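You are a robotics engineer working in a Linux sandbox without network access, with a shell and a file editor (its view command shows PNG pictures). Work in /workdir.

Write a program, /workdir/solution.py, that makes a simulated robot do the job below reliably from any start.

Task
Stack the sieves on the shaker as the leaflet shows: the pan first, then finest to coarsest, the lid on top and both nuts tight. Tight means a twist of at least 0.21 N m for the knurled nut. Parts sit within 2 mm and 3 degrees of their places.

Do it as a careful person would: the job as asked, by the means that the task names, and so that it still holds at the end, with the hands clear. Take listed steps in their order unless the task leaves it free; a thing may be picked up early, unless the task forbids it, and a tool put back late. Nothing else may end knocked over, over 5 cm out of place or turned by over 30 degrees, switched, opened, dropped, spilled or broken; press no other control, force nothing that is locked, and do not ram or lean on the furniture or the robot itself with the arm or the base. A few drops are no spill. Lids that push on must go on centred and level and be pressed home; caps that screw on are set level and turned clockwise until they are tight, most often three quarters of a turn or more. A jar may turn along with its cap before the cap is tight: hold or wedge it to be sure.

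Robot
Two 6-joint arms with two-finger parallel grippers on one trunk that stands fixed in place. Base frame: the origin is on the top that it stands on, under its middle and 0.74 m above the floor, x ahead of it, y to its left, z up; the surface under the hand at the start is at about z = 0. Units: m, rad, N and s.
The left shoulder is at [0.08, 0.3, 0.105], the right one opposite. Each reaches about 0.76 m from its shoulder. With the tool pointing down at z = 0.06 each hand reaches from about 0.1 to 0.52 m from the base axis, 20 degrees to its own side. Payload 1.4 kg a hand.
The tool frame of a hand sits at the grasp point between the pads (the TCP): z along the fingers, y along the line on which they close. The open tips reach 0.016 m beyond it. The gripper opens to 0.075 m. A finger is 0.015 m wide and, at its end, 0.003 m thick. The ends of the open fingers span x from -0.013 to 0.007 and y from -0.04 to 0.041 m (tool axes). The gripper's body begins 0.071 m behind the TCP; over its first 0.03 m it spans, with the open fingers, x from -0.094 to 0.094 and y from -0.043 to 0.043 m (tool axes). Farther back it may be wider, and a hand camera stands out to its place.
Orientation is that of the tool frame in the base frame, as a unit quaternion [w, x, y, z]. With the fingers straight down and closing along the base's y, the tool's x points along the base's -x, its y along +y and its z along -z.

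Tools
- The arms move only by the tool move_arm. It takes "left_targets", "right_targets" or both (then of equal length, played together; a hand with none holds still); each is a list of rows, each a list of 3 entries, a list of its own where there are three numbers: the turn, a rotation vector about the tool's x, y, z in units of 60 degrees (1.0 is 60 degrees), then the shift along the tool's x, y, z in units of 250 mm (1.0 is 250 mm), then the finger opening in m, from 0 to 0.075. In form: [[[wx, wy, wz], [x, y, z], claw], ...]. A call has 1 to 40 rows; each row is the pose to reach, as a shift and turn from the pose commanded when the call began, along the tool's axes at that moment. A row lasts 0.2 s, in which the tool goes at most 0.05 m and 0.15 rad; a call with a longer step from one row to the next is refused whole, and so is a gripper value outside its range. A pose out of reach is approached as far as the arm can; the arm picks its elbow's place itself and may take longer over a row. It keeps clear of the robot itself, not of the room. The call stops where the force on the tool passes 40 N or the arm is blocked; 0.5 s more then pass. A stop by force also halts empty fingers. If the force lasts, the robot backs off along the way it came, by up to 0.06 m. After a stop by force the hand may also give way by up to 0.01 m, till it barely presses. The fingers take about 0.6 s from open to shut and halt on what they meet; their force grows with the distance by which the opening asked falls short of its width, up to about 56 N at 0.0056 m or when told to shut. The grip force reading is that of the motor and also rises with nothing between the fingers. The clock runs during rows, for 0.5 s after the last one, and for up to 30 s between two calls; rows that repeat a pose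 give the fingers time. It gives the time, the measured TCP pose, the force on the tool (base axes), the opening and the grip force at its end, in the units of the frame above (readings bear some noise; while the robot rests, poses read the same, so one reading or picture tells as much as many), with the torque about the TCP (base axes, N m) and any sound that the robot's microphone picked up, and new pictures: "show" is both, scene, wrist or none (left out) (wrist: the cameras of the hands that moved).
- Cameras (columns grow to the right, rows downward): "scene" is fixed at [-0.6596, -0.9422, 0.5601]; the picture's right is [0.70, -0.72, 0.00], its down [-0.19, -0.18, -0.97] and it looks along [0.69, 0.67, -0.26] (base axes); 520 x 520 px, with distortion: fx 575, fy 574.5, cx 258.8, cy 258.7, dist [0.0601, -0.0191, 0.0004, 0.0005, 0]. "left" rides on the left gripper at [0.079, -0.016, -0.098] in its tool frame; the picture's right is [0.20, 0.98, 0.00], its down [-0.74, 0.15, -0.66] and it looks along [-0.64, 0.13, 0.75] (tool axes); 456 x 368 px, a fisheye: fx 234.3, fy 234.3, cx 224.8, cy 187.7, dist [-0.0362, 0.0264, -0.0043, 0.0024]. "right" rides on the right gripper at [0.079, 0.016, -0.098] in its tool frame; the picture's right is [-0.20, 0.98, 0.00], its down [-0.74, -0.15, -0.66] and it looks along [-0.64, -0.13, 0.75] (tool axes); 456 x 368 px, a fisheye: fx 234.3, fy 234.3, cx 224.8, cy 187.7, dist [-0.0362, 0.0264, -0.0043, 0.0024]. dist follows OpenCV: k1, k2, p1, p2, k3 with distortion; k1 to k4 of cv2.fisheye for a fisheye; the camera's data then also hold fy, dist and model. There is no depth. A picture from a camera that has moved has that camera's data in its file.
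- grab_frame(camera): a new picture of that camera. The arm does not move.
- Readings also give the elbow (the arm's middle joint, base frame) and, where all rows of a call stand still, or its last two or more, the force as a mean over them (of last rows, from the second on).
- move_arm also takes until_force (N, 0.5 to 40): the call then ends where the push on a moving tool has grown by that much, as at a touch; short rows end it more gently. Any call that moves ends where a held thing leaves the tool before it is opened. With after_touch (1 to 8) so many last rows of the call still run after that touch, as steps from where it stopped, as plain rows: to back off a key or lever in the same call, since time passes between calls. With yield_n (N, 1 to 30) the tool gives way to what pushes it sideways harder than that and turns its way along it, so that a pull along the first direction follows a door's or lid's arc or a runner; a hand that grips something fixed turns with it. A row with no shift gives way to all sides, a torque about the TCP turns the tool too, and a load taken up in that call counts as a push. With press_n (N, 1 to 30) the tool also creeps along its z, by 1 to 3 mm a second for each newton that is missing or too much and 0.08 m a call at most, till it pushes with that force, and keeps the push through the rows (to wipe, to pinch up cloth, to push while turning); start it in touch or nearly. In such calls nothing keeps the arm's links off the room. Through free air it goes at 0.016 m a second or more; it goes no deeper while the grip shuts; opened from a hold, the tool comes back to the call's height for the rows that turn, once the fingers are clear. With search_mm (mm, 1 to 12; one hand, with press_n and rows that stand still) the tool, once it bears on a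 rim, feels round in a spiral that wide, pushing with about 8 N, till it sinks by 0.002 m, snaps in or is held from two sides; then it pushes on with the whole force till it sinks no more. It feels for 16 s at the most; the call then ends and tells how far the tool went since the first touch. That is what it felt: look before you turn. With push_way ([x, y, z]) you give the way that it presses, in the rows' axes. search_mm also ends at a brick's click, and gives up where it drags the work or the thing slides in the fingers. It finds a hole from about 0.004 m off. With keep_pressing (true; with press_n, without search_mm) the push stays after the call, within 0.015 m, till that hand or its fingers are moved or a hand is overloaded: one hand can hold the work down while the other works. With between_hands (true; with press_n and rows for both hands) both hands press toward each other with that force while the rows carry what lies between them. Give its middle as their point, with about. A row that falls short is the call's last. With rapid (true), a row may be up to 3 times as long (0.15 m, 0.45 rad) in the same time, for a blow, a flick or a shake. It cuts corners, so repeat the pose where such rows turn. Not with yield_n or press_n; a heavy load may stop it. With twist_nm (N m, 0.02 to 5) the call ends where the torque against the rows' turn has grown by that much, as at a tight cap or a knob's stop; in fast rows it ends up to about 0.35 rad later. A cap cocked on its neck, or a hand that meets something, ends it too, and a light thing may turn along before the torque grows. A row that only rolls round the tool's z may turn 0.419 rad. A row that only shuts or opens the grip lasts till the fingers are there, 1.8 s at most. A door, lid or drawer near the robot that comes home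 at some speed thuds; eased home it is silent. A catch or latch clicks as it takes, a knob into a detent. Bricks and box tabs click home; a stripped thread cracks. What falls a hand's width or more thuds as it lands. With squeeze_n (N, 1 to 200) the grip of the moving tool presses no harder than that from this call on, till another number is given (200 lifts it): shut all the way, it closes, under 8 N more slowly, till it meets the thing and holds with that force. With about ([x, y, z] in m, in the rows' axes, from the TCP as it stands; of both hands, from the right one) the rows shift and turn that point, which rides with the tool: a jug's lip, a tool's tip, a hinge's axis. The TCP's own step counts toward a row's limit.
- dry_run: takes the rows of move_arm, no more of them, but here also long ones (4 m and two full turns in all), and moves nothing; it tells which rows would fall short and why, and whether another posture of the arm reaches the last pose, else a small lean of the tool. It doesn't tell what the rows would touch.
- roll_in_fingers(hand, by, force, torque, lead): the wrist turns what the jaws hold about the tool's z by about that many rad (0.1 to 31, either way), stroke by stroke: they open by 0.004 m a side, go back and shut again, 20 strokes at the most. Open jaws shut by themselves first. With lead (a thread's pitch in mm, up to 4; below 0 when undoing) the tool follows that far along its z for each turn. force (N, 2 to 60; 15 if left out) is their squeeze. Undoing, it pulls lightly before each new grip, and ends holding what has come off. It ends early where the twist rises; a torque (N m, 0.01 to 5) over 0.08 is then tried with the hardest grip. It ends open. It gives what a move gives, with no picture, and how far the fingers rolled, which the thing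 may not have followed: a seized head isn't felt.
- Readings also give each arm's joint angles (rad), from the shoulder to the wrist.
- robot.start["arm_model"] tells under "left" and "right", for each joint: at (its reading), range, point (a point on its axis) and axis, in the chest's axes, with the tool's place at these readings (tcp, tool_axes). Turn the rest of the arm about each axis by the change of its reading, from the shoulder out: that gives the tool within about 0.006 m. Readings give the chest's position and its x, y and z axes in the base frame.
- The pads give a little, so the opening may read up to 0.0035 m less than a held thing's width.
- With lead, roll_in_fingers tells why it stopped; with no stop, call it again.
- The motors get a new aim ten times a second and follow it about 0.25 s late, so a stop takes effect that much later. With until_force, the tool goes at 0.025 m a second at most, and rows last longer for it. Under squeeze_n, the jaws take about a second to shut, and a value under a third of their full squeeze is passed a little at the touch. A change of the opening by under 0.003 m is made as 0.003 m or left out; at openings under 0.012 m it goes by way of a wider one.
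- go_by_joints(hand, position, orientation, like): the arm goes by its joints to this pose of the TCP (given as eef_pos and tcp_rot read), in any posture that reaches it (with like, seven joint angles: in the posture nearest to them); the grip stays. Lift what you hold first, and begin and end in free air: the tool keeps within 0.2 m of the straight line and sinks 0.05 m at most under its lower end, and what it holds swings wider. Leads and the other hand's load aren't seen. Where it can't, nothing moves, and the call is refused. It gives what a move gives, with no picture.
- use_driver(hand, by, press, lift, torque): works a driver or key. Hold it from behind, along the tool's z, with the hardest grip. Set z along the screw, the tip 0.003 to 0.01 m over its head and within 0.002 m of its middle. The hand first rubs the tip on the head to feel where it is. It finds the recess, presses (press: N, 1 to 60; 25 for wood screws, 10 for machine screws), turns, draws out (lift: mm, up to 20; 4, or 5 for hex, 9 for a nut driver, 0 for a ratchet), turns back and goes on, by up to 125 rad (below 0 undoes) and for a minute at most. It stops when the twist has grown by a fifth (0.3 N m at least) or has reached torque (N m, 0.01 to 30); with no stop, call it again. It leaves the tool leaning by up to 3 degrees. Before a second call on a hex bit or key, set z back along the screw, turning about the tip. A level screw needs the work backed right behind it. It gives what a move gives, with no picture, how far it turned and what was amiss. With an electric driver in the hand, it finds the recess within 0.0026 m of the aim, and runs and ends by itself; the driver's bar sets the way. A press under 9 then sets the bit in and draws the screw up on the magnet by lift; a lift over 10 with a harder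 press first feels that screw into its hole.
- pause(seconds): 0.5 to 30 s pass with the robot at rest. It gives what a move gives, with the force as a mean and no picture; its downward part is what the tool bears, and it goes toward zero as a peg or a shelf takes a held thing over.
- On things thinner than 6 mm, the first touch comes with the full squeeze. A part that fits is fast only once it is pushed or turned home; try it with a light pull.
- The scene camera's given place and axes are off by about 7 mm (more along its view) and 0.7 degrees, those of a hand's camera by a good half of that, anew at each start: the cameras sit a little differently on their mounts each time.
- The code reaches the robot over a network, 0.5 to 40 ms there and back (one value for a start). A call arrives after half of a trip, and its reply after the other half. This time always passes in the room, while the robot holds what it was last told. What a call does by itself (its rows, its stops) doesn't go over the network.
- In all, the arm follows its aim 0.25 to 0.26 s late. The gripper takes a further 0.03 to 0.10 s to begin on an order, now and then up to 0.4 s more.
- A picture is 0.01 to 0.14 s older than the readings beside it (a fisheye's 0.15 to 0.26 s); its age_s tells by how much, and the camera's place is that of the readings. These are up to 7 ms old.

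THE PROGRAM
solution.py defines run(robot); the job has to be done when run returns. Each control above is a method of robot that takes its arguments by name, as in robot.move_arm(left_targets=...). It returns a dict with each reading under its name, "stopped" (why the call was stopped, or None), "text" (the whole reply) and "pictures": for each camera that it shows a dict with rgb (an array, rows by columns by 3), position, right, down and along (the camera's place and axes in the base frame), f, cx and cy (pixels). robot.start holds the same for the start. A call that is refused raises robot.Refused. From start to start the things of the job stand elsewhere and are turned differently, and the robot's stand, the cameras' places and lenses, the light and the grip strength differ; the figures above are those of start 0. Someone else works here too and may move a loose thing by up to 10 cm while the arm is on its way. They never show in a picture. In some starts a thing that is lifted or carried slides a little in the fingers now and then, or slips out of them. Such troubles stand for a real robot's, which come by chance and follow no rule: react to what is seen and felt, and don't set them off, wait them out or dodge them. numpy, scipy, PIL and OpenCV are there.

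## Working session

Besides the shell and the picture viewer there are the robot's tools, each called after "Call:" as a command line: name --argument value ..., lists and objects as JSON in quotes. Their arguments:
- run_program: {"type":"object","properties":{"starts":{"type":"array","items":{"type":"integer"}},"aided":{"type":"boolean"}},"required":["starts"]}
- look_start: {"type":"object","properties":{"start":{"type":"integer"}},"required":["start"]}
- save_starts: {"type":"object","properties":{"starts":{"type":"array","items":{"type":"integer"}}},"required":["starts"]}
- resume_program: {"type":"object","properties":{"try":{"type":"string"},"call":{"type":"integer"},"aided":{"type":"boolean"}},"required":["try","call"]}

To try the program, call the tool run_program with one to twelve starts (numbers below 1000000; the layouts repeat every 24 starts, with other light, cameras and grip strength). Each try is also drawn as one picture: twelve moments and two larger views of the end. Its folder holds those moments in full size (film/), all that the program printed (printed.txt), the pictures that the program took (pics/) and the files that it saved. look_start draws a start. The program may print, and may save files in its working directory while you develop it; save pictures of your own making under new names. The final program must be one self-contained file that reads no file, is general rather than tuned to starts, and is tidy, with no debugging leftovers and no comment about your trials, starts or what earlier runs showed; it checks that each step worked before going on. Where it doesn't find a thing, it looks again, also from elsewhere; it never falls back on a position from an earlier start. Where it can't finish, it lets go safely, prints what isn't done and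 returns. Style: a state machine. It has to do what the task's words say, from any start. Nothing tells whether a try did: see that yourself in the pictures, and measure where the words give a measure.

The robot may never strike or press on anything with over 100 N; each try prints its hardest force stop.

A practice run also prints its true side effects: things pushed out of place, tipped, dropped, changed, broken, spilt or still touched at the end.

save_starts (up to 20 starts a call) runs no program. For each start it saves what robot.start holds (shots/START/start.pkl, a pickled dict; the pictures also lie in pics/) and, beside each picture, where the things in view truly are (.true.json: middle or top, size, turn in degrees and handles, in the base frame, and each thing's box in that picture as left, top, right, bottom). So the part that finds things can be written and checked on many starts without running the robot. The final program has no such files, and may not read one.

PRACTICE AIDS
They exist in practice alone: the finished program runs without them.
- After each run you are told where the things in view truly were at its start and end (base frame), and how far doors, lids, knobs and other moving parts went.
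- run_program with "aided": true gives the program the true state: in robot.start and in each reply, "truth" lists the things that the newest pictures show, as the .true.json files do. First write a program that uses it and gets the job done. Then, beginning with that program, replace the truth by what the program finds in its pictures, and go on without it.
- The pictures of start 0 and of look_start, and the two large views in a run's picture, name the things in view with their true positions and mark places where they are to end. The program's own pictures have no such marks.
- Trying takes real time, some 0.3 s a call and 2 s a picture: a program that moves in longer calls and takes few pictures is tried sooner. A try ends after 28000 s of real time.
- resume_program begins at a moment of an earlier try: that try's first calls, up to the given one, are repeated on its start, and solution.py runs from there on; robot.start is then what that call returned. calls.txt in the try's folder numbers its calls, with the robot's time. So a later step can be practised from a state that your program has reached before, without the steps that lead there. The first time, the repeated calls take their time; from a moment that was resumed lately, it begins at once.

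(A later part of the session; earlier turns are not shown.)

```bash
cd /workdir; awk '/> next_nut/{f=1} f' runs/021_start0/notes.txt | cut -c1-260
```

```text
 716.0 > next_nut #322
 716.0 > reach_nut #322 first nut right tilt 0.70 h 1.13->0.09 ease 0.61 0 None
 720.8 look105 l    | true [ 0.368 -0.06   0.242] yaw -17.0 tilt 0
 726.4 look106 r lid:0.78/0 fir:0.82/1 yel:0.80/1 sec:0.63/0 red:0.87/0 gre:0.73/0 blu:0.57/0 bla:0.85/0 sha:0.81/2   | true [ 0.368 -0.06   0.242] yaw -17.0 tilt 0
 736.0 > turn_nut #328
 741.1 0 10 gap 0.0274 0.0271 gf 10.6 turned 59.4 lag 0.5 [-0.2 -1.1 -1.9] [-2.  -0.8 -1.5] [-0.05, 0.0, 0.05] [-1.9, -1.6, 0.2] None (0.242, -70.0) ([0.368, 0.009, 0.224], 0)
 745.2 look107 r lid:0.69/2 fir:0.66/1 yel:0.84/0 gre:0.78/0 blu:0.82/1 red:0.88/1 bla:0.91/1 sha:0.85/2 sec:0.55/0   | true [ 0.368 -0.06   0.242] yaw -70.0 tilt 0
 745.2 est z 0.23421800881221316 0.23450008563819097
 751.4 1 10 gap 0.0267 0.0271 gf 11.7 turned 59.6 lag 0.5 [-0.2 -0.5  0.4] [-0.6 -0.3  0.2] [-0.1, -0.01, 0.08] [-1.0, -1.1, 0.3] None (0.242, -129.0) ([0.368, 0.009, 0.224], 0)
 761.2 2 10 gap 0.0267 0.0267 gf 11.5 turned 59.6 lag 0.5 [ 1.4 -0.9  0.9] [ 0.5 -0.6  1. ] [-0.03, 0.0, 0.05] [-0.3, -2.2, 0.5] None (0.241, 171.0) ([0.368, 0.009, 0.224], 0)
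 771.0 3 10 gap 0.0267 0.0267 gf 11.4 turned 60.1 lag 0.1 [ 0.8 -1.5  0.2] [-0.2 -0.2  1. ] [-0.05, -0.02, 0.07] [-1.4, -0.9, 0.0] None (0.241, 111.0) ([0.368, 0.009, 0.224], 0)
 780.6 4 10 gap 0.0267 0.0271 gf 11.2 turned 59.8 lag 0.3 [ 1.  -1.2  1.4] [-0.2 -0.2  1.3] [-0.02, -0.04, 0.02] [-0.6, -1.8, 0.5] None (0.241, 51.0) ([0.368, 0.009, 0.224], 0)
 790.4 5 10 gap 0.0267 0.0267 gf 11.5 turned 59.6 lag 0.5 [ 1.2 -0.7  0.4] [ 0.2 -0.5  0.9] [-0.01, -0.01, 0.06] [-0.1, -1.3, -0.7] None (0.241, -9.0) ([0.368, 0.009, 0.224], 0)
 800.0 6 10 gap 0.0267 0.0267 gf 11.9 turned 59.8 lag 0.4 [ 0.7 -0.9  0.7] [ 0.1 -0.5  0.7] [-0.1, -0.03, 0.1] [-0.7, -1.4, -0.2] None (0.24, -69.0) ([0.368, 0.009, 0.224], 0)
 809.7 7 10 gap 0.0267 0.0267 gf 12.0 turned 59.9 lag 0.4 [ 1.1 -0.4  0.6] [ 0.7 -0.6  0.5] [-0.1, -0.02, 0.06] [-1.8, -2.2, -0.6] None (0.24, -129.0) ([0.368, 0.009, 0.224], 0)
 819.4 8 10 gap 0.0267 0.0271 gf 11.4 turned 59.6 lag 0.4 [ 0.9 -1.7  0. ] [-0.7 -0.7  0.5] [-0.07, -0.04, 0.1] [-0.3, -1.7, -0.5] None (0.24, 171.0) ([0.368, 0.009, 0.224], 0)
 823.5 look108 r lid:0.69/2 fir:0.66/1 yel:0.83/0 gre:0.79/0 blu:0.83/2 red:0.87/1 bla:0.89/1 sha:0.83/1 sec:0.65/0   | true [ 0.368 -0.06   0.24 ] yaw 171.0 tilt 0
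 823.5 est z 0.23257420858090713 0.2328408984045184
 829.7 9 10 gap 0.0267 0.0267 gf 11.5 turned 59.6 lag 0.6 [-0.2 -0.8  1.3] [-0.1 -0.6  1.5] [-0.08, -0.07, 0.02] [-0.9, -2.5, -0.4] None (0.24, 111.0) ([0.368, 0.009, 0.224], 0)
 838.9 10 10 gap 0.0271 0.0271 gf 6.8 turned 59.8 lag 0.3 [ 0.1 -1.7 -0.5] [-1.  -0.2 -0.3] [-0.07, 0.0, 0.03] [-0.7, -1.3, 0.8] None (0.24, 51.0) ([0.368, 0.009, 0.224], 0)
 849.0 11 10 gap 0.0267 0.0271 gf 11.1 turned 59.8 lag 0.4 [ 0.6 -1.  -0.4] [ 0.1 -0.4  0.2] [-0.06, -0.01, 0.06] [-1.3, -1.2, 0.1] None (0.239, -9.0) ([0.368, 0.009, 0.224], 0)
 858.6 12 10 gap 0.0267 0.0267 gf 11.2 turned 59.6 lag 0.5 [ 0.2 -1.7 -0.4] [-0.9 -0.3  1. ] [-0.1, -0.01, 0.05] [-0.5, -1.7, 0.5] None (0.239, -69.0) ([0.368, 0.009, 0.224], 0)
 868.3 13 10 gap 0.0267 0.0267 gf 10.8 turned 60.0 lag 0.3 [ 0.7 -0.5  0.4] [-0.1 -0.3  1. ] [-0.06, 0.02, 0.06] [-0.4, -1.4, 0.2] None (0.239, -129.0) ([0.368, 0.009, 0.224], 0)
 878.0 14 10 gap 0.0267 0.0271 gf 12.5 turned 59.5 lag 0.5 [ 0.7 -2.1 -0.3] [-0.8 -0.1  0.1] [-0.09, -0.04, 0.05] [-1.5, -1.5, 0.3] None (0.239, 171.0) ([0.368, 0.009, 0.224], 0)
 887.7 15 10 gap 0.0267 0.0267 gf 11.2 turned 59.6 lag 0.6 [ 0.2 -2.5  0.4] [-1.2 -0.7  0.9] [-0.12, 0.01, 0.05] [-1.7, -1.9, -0.1] None (0.239, 112.0) ([0.368, 0.009, 0.224], 0)
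 897.0 16 10 gap 0.0271 0.0271 gf 6.1 turned 59.6 lag 0.5 [ 0.8 -1.4 -1.2] [-0.2 -0.2 -0.2] [-0.04, 0.02, 0.07] [-0.8, -1.8, 0.0] None (0.238, 52.0) ([0.368, 0.009, 0.224], 0)
 901.0 look109 r lid:0.68/1 fir:0.69/1 yel:0.82/0 gre:0.80/0 blu:0.82/2 red:0.86/1 bla:0.91/1 sha:0.81/2 sec:0.68/0   | true [ 0.368 -0.06   0.238] yaw 52.0 tilt 0
 901.0 est z 0.2309084077151015 0.23118312984979125
 907.2 17 10 gap 0.0267 0.0267 gf 11.5 turned 59.4 lag 0.7 [-0.3 -0.8  0.3] [ 0.1 -0.6  1. ] [-0.1, -0.04, 0.09] [-1.3, -1.3, -0.3] None (0.238, -8.0) ([0.368, 0.009, 0.224], 0)
 916.9 18 10 gap 0.0267 0.0271 gf 11.5 turned 59.7 lag 0.5 [ 0.8 -1.6  0.7] [-0.3 -0.   0.6] [-0.11, 0.02, 0.07] [-1.0, -1.2, 0.0] None (0.238, -68.0) ([0.368, 0.009, 0.224], 0)
 926.5 19 10 gap 0.0271 0.0271 gf 11.4 turned 59.6 lag 0.5 [ 0.7 -2.1 -0.7] [-0.8 -0.5 -0.6] [-0.12, 0.01, 0.03] [-0.4, -1.3, 0.4] None (0.238, -128.0) ([0.368, 0.009, 0.224], 0)
 936.1 20 10 gap 0.0271 0.0271 gf 11.5 turned 59.8 lag 0.3 [ 0.5 -1.5  0.4] [-0.4 -0.2  0.4] [-0.09, 0.03, 0.03] [-0.4, -1.5, -1.0] None (0.238, 172.0) ([0.368, 0.009, 0.224], 0)
 945.8 21 10 gap 0.0267 0.0267 gf 11.8 turned 59.5 lag 0.6 [ 0.8 -1.3  0.8] [-0.1 -0.2  0.5] [-0.09, 0.02, 0.09] [-0.2, -1.6, -0.3] None (0.237, 112.0) ([0.368, 0.009, 0.224], 0)
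 955.4 22 10 gap 0.0271 0.0271 gf 11.1 turned 59.4 lag 0.6 [ 0.1 -2.1 -0.8] [-1.5 -0.3 -0.3] [-0.06, -0.01, 0.06] [-0.8, -1.5, -0.6] None (0.237, 52.0) ([0.368, 0.009, 0.224], 0)
 965.0 23 10 gap 0.0267 0.0271 gf 11.7 turned 59.5 lag 0.6 [ 0.4 -2.3 -0.7] [-1.3 -0.1  0.5] [-0.12, 0.02, 0.04] [-0.4, -0.9, -0.2] None (0.237, -8.0) ([0.368, 0.009, 0.224], 0)
 974.7 24 10 gap 0.0267 0.0271 gf 11.8 turned 59.4 lag 0.5 [ 0.7 -1.6  0.7] [-0.2  0.   0.8] [-0.1, 0.0, 0.06] [0.1, -2.0, -0.3] None (0.237, -68.0) ([0.368, 0.009, 0.224], 0)
 978.7 look110 r lid:0.67/1 fir:0.67/1 yel:0.82/0 gre:0.80/0 blu:0.83/1 red:0.86/1 bla:0.90/1 sha:0.82/2   | true [ 0.368 -0.06   0.237] yaw -68.0 tilt 0
 978.7 est z 0.22925015509713614 0.22952863285801522
 984.9 25 10 gap 0.0271 0.0271 gf 11.5 turned 59.2 lag 0.8 [ 0.1 -2.5  0.2] [-1.5 -0.8  0.6] [-0.09, 0.02, 0.05] [-1.7, -0.9, 0.2] None (0.237, -128.0) ([0.368, 0.009, 0.224], 0)
 994.0 26 10 gap 0.0271 0.0271 gf 6.5 turned 59.5 lag 0.6 [ 0.7 -2.1  0.1] [-1.6 -0.1  0.5] [-0.02, -0.01, 0.04] [-0.9, -1.2, -0.5] None (0.236, 172.0) ([0.368, 0.009, 0.224], 0)
1003.7 27 10 gap 0.0267 0.0271 gf 11.4 turned 59.6 lag 0.6 [ 0.1 -0.8  0.3] [-0.6  0.   0.8] [-0.12, -0.01, 0.06] [-0.3, -1.0, -0.1] None (0.236, 112.0) ([0.368, 0.009, 0.224], 0)
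1013.5 28 10 gap 0.0267 0.0271 gf 11.7 turned 59.8 lag 0.2 [ 0.6 -1.8  0.2] [-0.8 -0.3  1.3] [-0.09, 0.0, 0.06] [-1.0, -1.9, -0.1] None (0.236, 51.0) ([0.368, 0.009, 0.224], 0)
1023.3 29 10 gap 0.0267 0.0267 gf 11.8 turned 59.7 lag 0.4 [ 0.2 -1.6  1. ] [-0.9 -0.6  0.6] [-0.1, -0.02, 0.06] [-0.2, -1.9, 0.0] None (0.236, -9.0) ([0.368, 0.009, 0.224], 0)
1033.0 30 10 gap 0.0267 0.0271 gf 10.9 turned 59.7 lag 0.5 [ 0.1 -1.8  0.5] [-1.2 -0.4  0.5] [-0.08, 0.01, 0.05] [-1.6, -1.1, -0.3] None (0.235, -69.0) ([0.368, 0.009, 0.224], 0)
1042.2 31 10 gap 0.0271 0.0271 gf 5.9 turned 59.7 lag 0.5 [-0.1 -1.8  1.2] [-1.5 -0.   1.5] [-0.02, 0.01, 0.04] [-1.6, -0.7, 0.1] None (0.235, -129.0) ([0.368, 0.009, 0.224], 0)
1052.0 32 10 gap 0.0267 0.0267 gf 10.9 turned 59.7 lag 0.4 [ 0.3 -1.6  1.3] [-1.1 -0.3  1.9] [-0.09, 0.02, 0.05] [-0.8, -2.1, 0.0] None (0.235, 171.0) ([0.368, 0.009, 0.224], 0)
1056.1 look111 r lid:0.66/1 fir:0.67/1 yel:0.83/0 gre:0.80/0 blu:0.83/1 red:0.87/0 bla:0.90/0 sha:0.82/3   | true [ 0.368 -0.06   0.235] yaw 171.0 tilt 0
1056.1 est z 0.2276718001352687 0.22787367166654232
1061.9 33 10 gap 0.0271 0.0271 gf 6.5 turned 59.9 lag 0.3 [-0.7 -1.7  0.2] [-1.2 -0.1  0.7] [0.0, 0.0, 0.08] [-0.8, -1.6, -0.9] None (0.235, 111.0) ([0.368, 0.009, 0.224], 0)
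1071.6 34 10 gap 0.0267 0.0267 gf 11.7 turned 59.7 lag 0.4 [ 0.3 -2.   0.9] [-0.9 -0.6  2. ] [-0.13, 0.02, 0.09] [-0.2, -1.5, -0.9] None (0.235, 51.0) ([0.368, 0.009, 0.224], 0)
1080.7 35 10 gap 0.0271 0.0271 gf 6.9 turned 59.8 lag 0.3 [ 0.6 -0.8  0.6] [ 0.2 -0.6  1.2] [0.01, -0.01, 0.09] [-1.0, -1.6, -0.1] None (0.234, -8.0) ([0.368, 0.009, 0.224], 0)
1090.0 36 15 gap 0.0267 0.0267 gf 15.3 turned 59.1 lag 0.9 [-0.  -1.6  1.3] [-1.   0.   1.9] [-0.12, 0.03, 0.17] [-1.4, -1.4, 0.1] None (0.234, -67.0) ([0.368, 0.009, 0.225], 1)
1099.3 37 20 gap 0.0267 0.0267 gf 16.5 turned 59.8 lag 0.3 [ 0.2 -1.4  0.6] [ 2.2 -0.1  1.6] [0.09, 0.0, 0.16] [0.8, -2.6, -0.3] None (0.234, -102.0) ([0.368, 0.009, 0.225], 1)
1108.5 38 25 gap 0.0267 0.0264 gf 22.4 turned 59.4 lag 0.7 [ 0.1 -1.7  1.3] [2.8 0.  2.5] [0.02, -0.01, 0.22] [-0.2, -1.4, -0.9] None (0.234, -130.0) ([0.368, 0.009, 0.225], 1)
1111.3 look112 r lid:0.71/17 fir:0.78/1 sec:0.65/12 red:0.71/5   | true [ 0.368 -0.06   0.234] yaw -130.0 tilt 0
1111.3 est z 0.22582510001933812
1111.3 > next_nut #490
1111.3 > reach_nut #490 second nut left tilt 0.70 h -0.09->-1.13 ease 0.59 0 None
1116.5 look113 r    | true [ 0.368 -0.06   0.234] yaw -130.0 tilt 0
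1121.8 look114 l lid:0.71/12 sec:0.75/16 fir:0.69/0 red:0.71/2   | true [0.368 0.08  0.242] yaw -85.0 tilt 0
1131.2 > turn_nut #496
1136.2 0 10 gap 0.0274 0.0271 gf 6.3 turned 59.5 lag 0.7 [-0.1  1.1 -2.7] [ 0.9  1.3 -3.4] [-0.02, 0.03, 0.04] [-1.8, -0.8, -0.6] None (0.242, -139.0) ([0.368, 0.009, 0.225], 1)
1140.3 look115 l lid:0.65/16 sec:0.70/1 fir:0.61/0 red:0.79/10 bla:0.71/5 yel:0.72/0 sha:0.78/5   | true [0.368 0.08  0.242] yaw -139.0 tilt 0
1140.3 est z 0.2332812623527627 0.23403694511332213
1146.6 1 10 gap 0.0267 0.0271 gf 11.7 turned 59.7 lag 0.6 [ 0.5 -0.4 -0.4] [ 0.9  0.7 -0.6] [-0.02, 0.11, 0.07] [-1.2, 0.3, 1.1] None (0.242, 161.0) ([0.368, 0.009, 0.225], 1)
1156.6 2 10 gap 0.0271 0.0267 gf 11.5 turned 59.6 lag 0.6 [0.1 0.1 0.6] [ 1.   1.2 -0. ] [-0.06, 0.09, 0.04] [-1.2, 0.9, 0.3] None (0.241, 101.0) ([0.368, 0.009, 0.225], 1)
1166.2 3 10 gap 0.0271 0.0271 gf 11.6 turned 59.5 lag 0.6 [0.2 0.2 0. ] [ 1.1  1.2 -0.6] [0.02, 0.06, 0.06] [-2.1, 0.8, -0.1] None (0.241, 42.0) ([0.368, 0.009, 0.225], 1)
1175.3 4 10 gap 0.0271 0.0271 gf 6.2 turned 59.8 lag 0.6 [ 0.9 -0.2  0.3] [ 1.2  0.6 -0.8] [0.01, 0.07, 0.08] [-2.3, -0.1, 0.0] None (0.241, -18.0) ([0.368, 0.009, 0.225], 1)
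1185.0 5 10 gap 0.0271 0.0271 gf 11.5 turned 59.3 lag 1.0 [ 0.1 -0.4  0.6] [ 1.3  1.  -0. ] [-0.11, 0.05, 0.07] [-1.3, 1.6, 0.3] None (0.241, -77.0) ([0.368, 0.009, 0.225], 1)
1194.1 6 10 gap 0.0271 0.0271 gf 5.8 turned 59.8 lag 0.4 [-0.1 -0.3 -0.7] [ 0.8  1.  -1.4] [-0.06, 0.05, 0.07] [-1.8, 0.6, 0.2] None (0.24, -137.0) ([0.368, 0.009, 0.225], 1)
1203.8 7 10 gap 0.0271 0.0271 gf 11.6 turned 59.8 lag 0.5 [0.7 0.1 0. ] [ 0.9  0.4 -0.5] [-0.03, 0.08, 0.05] [-2.3, 1.5, 0.1] None (0.24, 162.0) ([0.368, 0.009, 0.225], 1)
1213.4 8 10 gap 0.0271 0.0271 gf 11.3 turned 60.0 lag 0.4 [-0.4 -0.2  0.9] [0.7 1.4 0.6] [0.0, 0.09, 0.06] [-1.7, 0.7, 0.5] None (0.24, 103.0) ([0.368, 0.009, 0.225], 1)
1217.5 look116 l lid:0.67/17 sec:0.68/1 fir:0.59/0 red:0.80/8 bla:0.66/3 yel:0.72/0 sha:0.80/4   | true [0.368 0.08  0.24 ] yaw 103.0 tilt 0
1217.5 est z 0.23169978119344722 0.23238074781450746
1223.1 9 10 gap 0.0271 0.0271 gf 6.1 turned 59.6 lag 0.8 [ 0.7 -0.  -0.8] [1.  0.6 0.1] [0.0, 0.03, 0.07] [-1.8, -0.1, -0.3] None (0.24, 43.0) ([0.368, 0.009, 0.225], 1)
1232.7 10 10 gap 0.0271 0.0271 gf 11.3 turned 59.8 lag 0.6 [ 0.8 -0.   0.6] [ 0.9  0.4 -0.5] [-0.07, 0.01, 0.06] [-1.3, 1.0, 0.4] None (0.24, -17.0) ([0.368, 0.009, 0.225], 1)
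1242.3 11 10 gap 0.0271 0.0271 gf 10.8 turned 59.4 lag 0.8 [ 0.6 -0.4  0.6] [ 1.2  0.8 -0.6] [0.01, 0.05, 0.09] [-0.9, 0.9, 0.0] None (0.239, -77.0) ([0.368, 0.009, 0.225], 1)
1252.0 12 10 gap 0.0271 0.0271 gf 10.9 turned 59.1 lag 1.0 [ 0.3 -0.4  1.3] [1.2 0.4 0.6] [-0.01, 0.12, 0.09] [-1.2, 1.4, -0.3] None (0.239, -137.0) ([0.368, 0.009, 0.225], 1)
1261.1 13 10 gap 0.0271 0.0271 gf 6.6 turned 59.6 lag 0.7 [0.3 0.5 0.3] [ 1.2  0.4 -0. ] [-0.03, 0.08, 0.01] [-1.6, 0.1, -0.1] None (0.239, 163.0) ([0.368, 0.009, 0.225], 1)
1270.8 14 10 gap 0.0271 0.0271 gf 11.5 turned 59.5 lag 0.9 [0.6 0.  0.2] [ 1.1  0.9 -0.4] [0.01, 0.09, 0.08] [-1.5, 1.3, 0.4] None (0.239, 103.0) ([0.368, 0.009, 0.225], 1)
1280.4 15 10 gap 0.0271 0.0271 gf 10.9 turned 59.8 lag 0.7 [ 0.4 -0.3  0.4] [ 1.3  0.9 -0.2] [-0.03, 0.09, 0.04] [-1.2, 0.4, 0.0] None (0.239, 42.0) ([0.368, 0.009, 0.225], 1)
1290.0 16 10 gap 0.0271 0.0271 gf 10.8 turned 59.8 lag 0.7 [ 0.2 -0.3 -0.1] [ 1.2  1.  -0.3] [0.0, 0.13, 0.06] [-2.7, 1.1, -0.5] None (0.238, -18.0) ([0.368, 0.009, 0.225], 1)
1294.1 look117 l lid:0.65/14 sec:0.68/1 fir:0.59/0 red:0.83/7 bla:0.64/2 yel:0.76/0 sha:0.80/4   | true [0.368 0.08  0.238] yaw -17.0 tilt 0
1294.1 est z 0.23012868488672716 0.23072520909961117
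1300.5 17 10 gap 0.0271 0.0271 gf 11.2 turned 59.2 lag 0.9 [ 0.1 -1.  -0.8] [ 1.   0.4 -0.5] [-0.05, 0.15, 0.07] [-1.2, 0.1, -0.9] None (0.238, -77.0) ([0.368, 0.009, 0.225], 1)
1309.6 18 10 gap 0.0271 0.0271 gf 6.0 turned 59.6 lag 0.6 [ 0.8 -0.4  0.2] [ 1.1  0.1 -0.6] [-0.02, 0.12, 0.08] [-1.2, 0.8, 0.4] None (0.238, -137.0) ([0.368, 0.009, 0.225], 1)
1319.5 19 10 gap 0.0271 0.0271 gf 10.7 turned 59.9 lag 0.5 [ 0.3 -0.2  0.5] [ 1.1  1.1 -0.5] [-0.07, 0.0, 0.05] [-1.9, 0.7, -0.2] None (0.238, 162.0) ([0.368, 0.009, 0.225], 1)
1329.1 20 10 gap 0.0271 0.0271 gf 11.1 turned 59.5 lag 0.9 [ 0.6 -0.   0.6] [ 0.9  0.3 -0.3] [-0.01, 0.08, 0.12] [-0.3, 0.6, 0.2] None (0.238, 103.0) ([0.368, 0.009, 0.225], 1)
1338.2 21 10 gap 0.0271 0.0271 gf 7.3 turned 59.6 lag 0.9 [ 0.1 -0.2  0.7] [ 0.9  1.4 -0.3] [-0.05, 0.02, 0.13] [-1.7, 0.6, -1.1] None (0.237, 44.0) ([0.368, 0.009, 0.225], 1)
1347.8 22 10 gap 0.0271 0.0271 gf 11.6 turned 59.9 lag 0.5 [-0.8 -0.3  0.2] [ 0.6  1.5 -0.3] [0.02, 0.0, 0.1] [-2.4, 0.8, -0.6] None (0.237, -16.0) ([0.368, 0.009, 0.225], 1)
1357.0 23 10 gap 0.0271 0.0274 gf 6.8 turned 59.4 lag 1.0 [ 0.4 -0.4  0.7] [ 1.   0.4 -0.6] [-0.07, 0.06, 0.09] [-1.8, 1.0, 0.0] None (0.237, -74.0) ([0.368, 0.009, 0.225], 1)
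1366.1 24 10 gap 0.0271 0.0271 gf 13.6 turned 59.4 lag 1.1 [-0.5  0.   0.8] [ 0.5  1.3 -0.5] [-0.09, 0.08, 0.06] [-0.6, 0.7, -0.2] None (0.237, -133.0) ([0.368, 0.009, 0.225], 1)
1370.2 look118 l lid:0.70/3 sec:0.66/1 fir:0.60/0 red:0.87/1 bla:0.95/2 yel:0.79/0 sha:0.83/1   | true [0.368 0.08  0.237] yaw -134.0 tilt 0
1370.2 est z 0.22901328470592902 0.22906946606714693
1376.4 25 10 gap 0.0271 0.0271 gf 12.0 turned 59.3 lag 1.0 [ 0.3 -0.1 -0.3] [ 1.   0.8 -0.3] [0.01, 0.08, 0.09] [-2.6, 0.4, -0.1] None (0.237, 167.0) ([0.368, 0.009, 0.225], 1)
1386.0 26 10 gap 0.0271 0.0271 gf 11.3 turned 59.4 lag 0.9 [0.9 0.  1.2] [ 1.1  0.4 -0.1] [-0.04, 0.14, 0.05] [-1.3, 0.6, 0.0] None (0.236, 108.0) ([0.368, 0.009, 0.225], 1)
1395.2 27 10 gap 0.0274 0.0274 gf 7.0 turned 59.4 lag 0.9 [-0.   0.1 -0.1] [ 1.1  1.2 -0.6] [-0.01, 0.07, 0.11] [-1.7, 0.9, 0.3] None (0.236, 49.0) ([0.368, 0.009, 0.225], 1)
1404.3 28 10 gap 0.0274 0.0274 gf 14.0 turned 59.3 lag 0.9 [-0.2 -0.7  0.4] [ 0.4  0.9 -0.8] [-0.04, 0.12, 0.08] [-1.6, 1.1, -0.1] None (0.236, -11.0) ([0.368, 0.009, 0.224], 1)
1413.5 29 10 gap 0.0277 0.0277 gf 7.3 turned 59.6 lag 0.7 [ 0.2 -0.7  1. ] [ 0.7  0.7 -0.3] [-0.03, 0.07, 0.09] [-1.4, 1.4, 0.6] None (0.236, -69.0) ([0.368, 0.009, 0.224], 1)
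1422.8 30 10 gap 0.0274 0.0274 gf 10.2 turned 59.1 lag 1.3 [-0.5 -0.1 -0. ] [ 0.9  1.  -0.3] [-0.03, 0.09, 0.11] [-2.2, 1.5, 0.1] None (0.236, -128.0) ([0.368, 0.009, 0.224], 1)
1431.7 31 10 gap 0.0277 0.0277 gf 6.1 turned 59.7 lag 0.7 [-1.  -0.1  0.1] [ 1.1  1.3 -0.7] [0.02, 0.03, 0.07] [-1.5, 0.6, -0.3] None (0.235, 177.0) ([0.368, 0.009, 0.224], 0)
1440.9 32 10 gap 0.0274 0.0274 gf 10.1 turned 59.7 lag 0.7 [-0.3 -0.2 -0.1] [ 0.5  0.7 -0.2] [0.0, 0.02, 0.13] [-1.9, 1.4, -0.2] None (0.235, 119.0) ([0.368, 0.009, 0.224], 0)
1444.9 look119 l lid:0.74/1 sec:0.64/1 red:0.85/2 fir:0.53/0 bla:0.88/2 yel:0.82/0 sha:0.84/1   | true [0.368 0.08  0.235] yaw 119.0 tilt 0
1444.9 est z 0.22786310761963954 0.2274195368838614
1450.8 33 10 gap 0.0277 0.0271 gf 10.2 turned 58.8 lag 1.5 [-0.8  0.3 -0.9] [-0.5  3.  -0.6] [-0.03, 0.06, 0.15] [-1.9, 2.1, 0.5] None (0.235, 72.0) ([0.368, 0.009, 0.224], 0)
1460.0 34 10 gap 0.0271 0.0274 gf 8.5 turned 59.5 lag 0.9 [-0.2 -0.4  0.1] [ 1.3  0.7 -0.5] [-0.04, 0.01, 0.08] [-1.7, 0.7, 0.1] None (0.235, 61.0) ([0.368, 0.009, 0.224], 0)
1469.6 35 10 gap 0.0274 0.0271 gf 8.8 turned 59.5 lag 0.7 [-0.4 -0.5 -0.1] [ 2.6 -1.9 -0.8] [0.0, 0.06, 0.16] [-1.2, 0.3, -0.1] None (0.235, 42.0) ([0.368, 0.009, 0.224], 0)
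1479.3 36 10 gap 0.0271 0.0274 gf 9.5 turned 59.6 lag 0.7 [-0.7 -0.4  0.5] [ 2.4 -1.8 -0.2] [-0.01, -0.01, 0.13] [-1.2, 0.0, -0.4] None (0.235, 17.0) ([0.368, 0.009, 0.224], 0)
1488.5 37 15 gap 0.0271 0.0271 gf 14.5 turned 59.3 lag 1.1 [-0.4 -0.3 -0. ] [ 1.   0.3 -0.7] [-0.02, 0.02, 0.15] [-2.0, 0.0, -0.6] None (0.235, 1.0) ([0.368, 0.009, 0.224], 0)
1498.1 38 20 gap 0.0274 0.0267 gf 16.0 turned 59.1 lag 1.0 [-0.4 -0.5 -0.6] [ 2.4 -1.9 -1.3] [0.04, 0.07, 0.28] [-1.2, 0.4, 0.1] None (0.235, -17.0) ([0.368, 0.009, 0.224], 0)
1507.1 39 25 gap 0.0267 0.0267 gf 21.2 turned 58.8 lag 1.7 [-0.8  0.1 -1.1] [ 2.  -1.4 -1.7] [0.01, 0.15, 0.28] [0.5, -1.1, 0.1] None (0.235, -45.0) ([0.368, 0.009, 0.224], 0)
1516.2 40 30 gap 0.0267 0.0271 gf 28.0 turned 59.2 lag 1.3 [ 0.  -0.2  0.7] [ 2. -1.  0.] [0.03, 0.04, 0.25] [-1.4, 0.3, -0.3] None (0.235, -69.0) ([0.368, 0.01, 0.224], 0)
1520.5 look120 l lid:0.74/1 sec:0.64/0 red:0.85/2 fir:0.52/1 bla:0.84/3 yel:0.82/0 sha:0.86/0   | true [0.368 0.08  0.234] yaw -69.0 tilt 0
1520.5 est z 0.2275491277172223 0.22653694511332212
1525.6 41 40 gap 0.0271 0.0267 gf 30.5 turned 58.8 lag 1.5 [-0.5  0.1 -0.1] [ 0.9 -0.6 -0.3] [-0.03, -0.02, 0.24] [-2.3, 0.1, 0.7] None (0.234, -86.0) ([0.368, 0.01, 0.224], 0)
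1528.4 look121 l lid:0.77/1 sec:0.65/0 yel:0.82/1 red:0.88/1 fir:0.53/1 gre:0.74/1 bla:0.80/0 blu:0.52/0 sha:0.84/1   | true [0.368 0.08  0.234] yaw -86.0 tilt 0
1528.4 est z 0.2271101777277797
1528.4 > next_nut #671
1528.4 > finish #671
1533.8 look122 l    | true [ 0.368 -0.06   0.234] yaw -130.0 tilt 0
```

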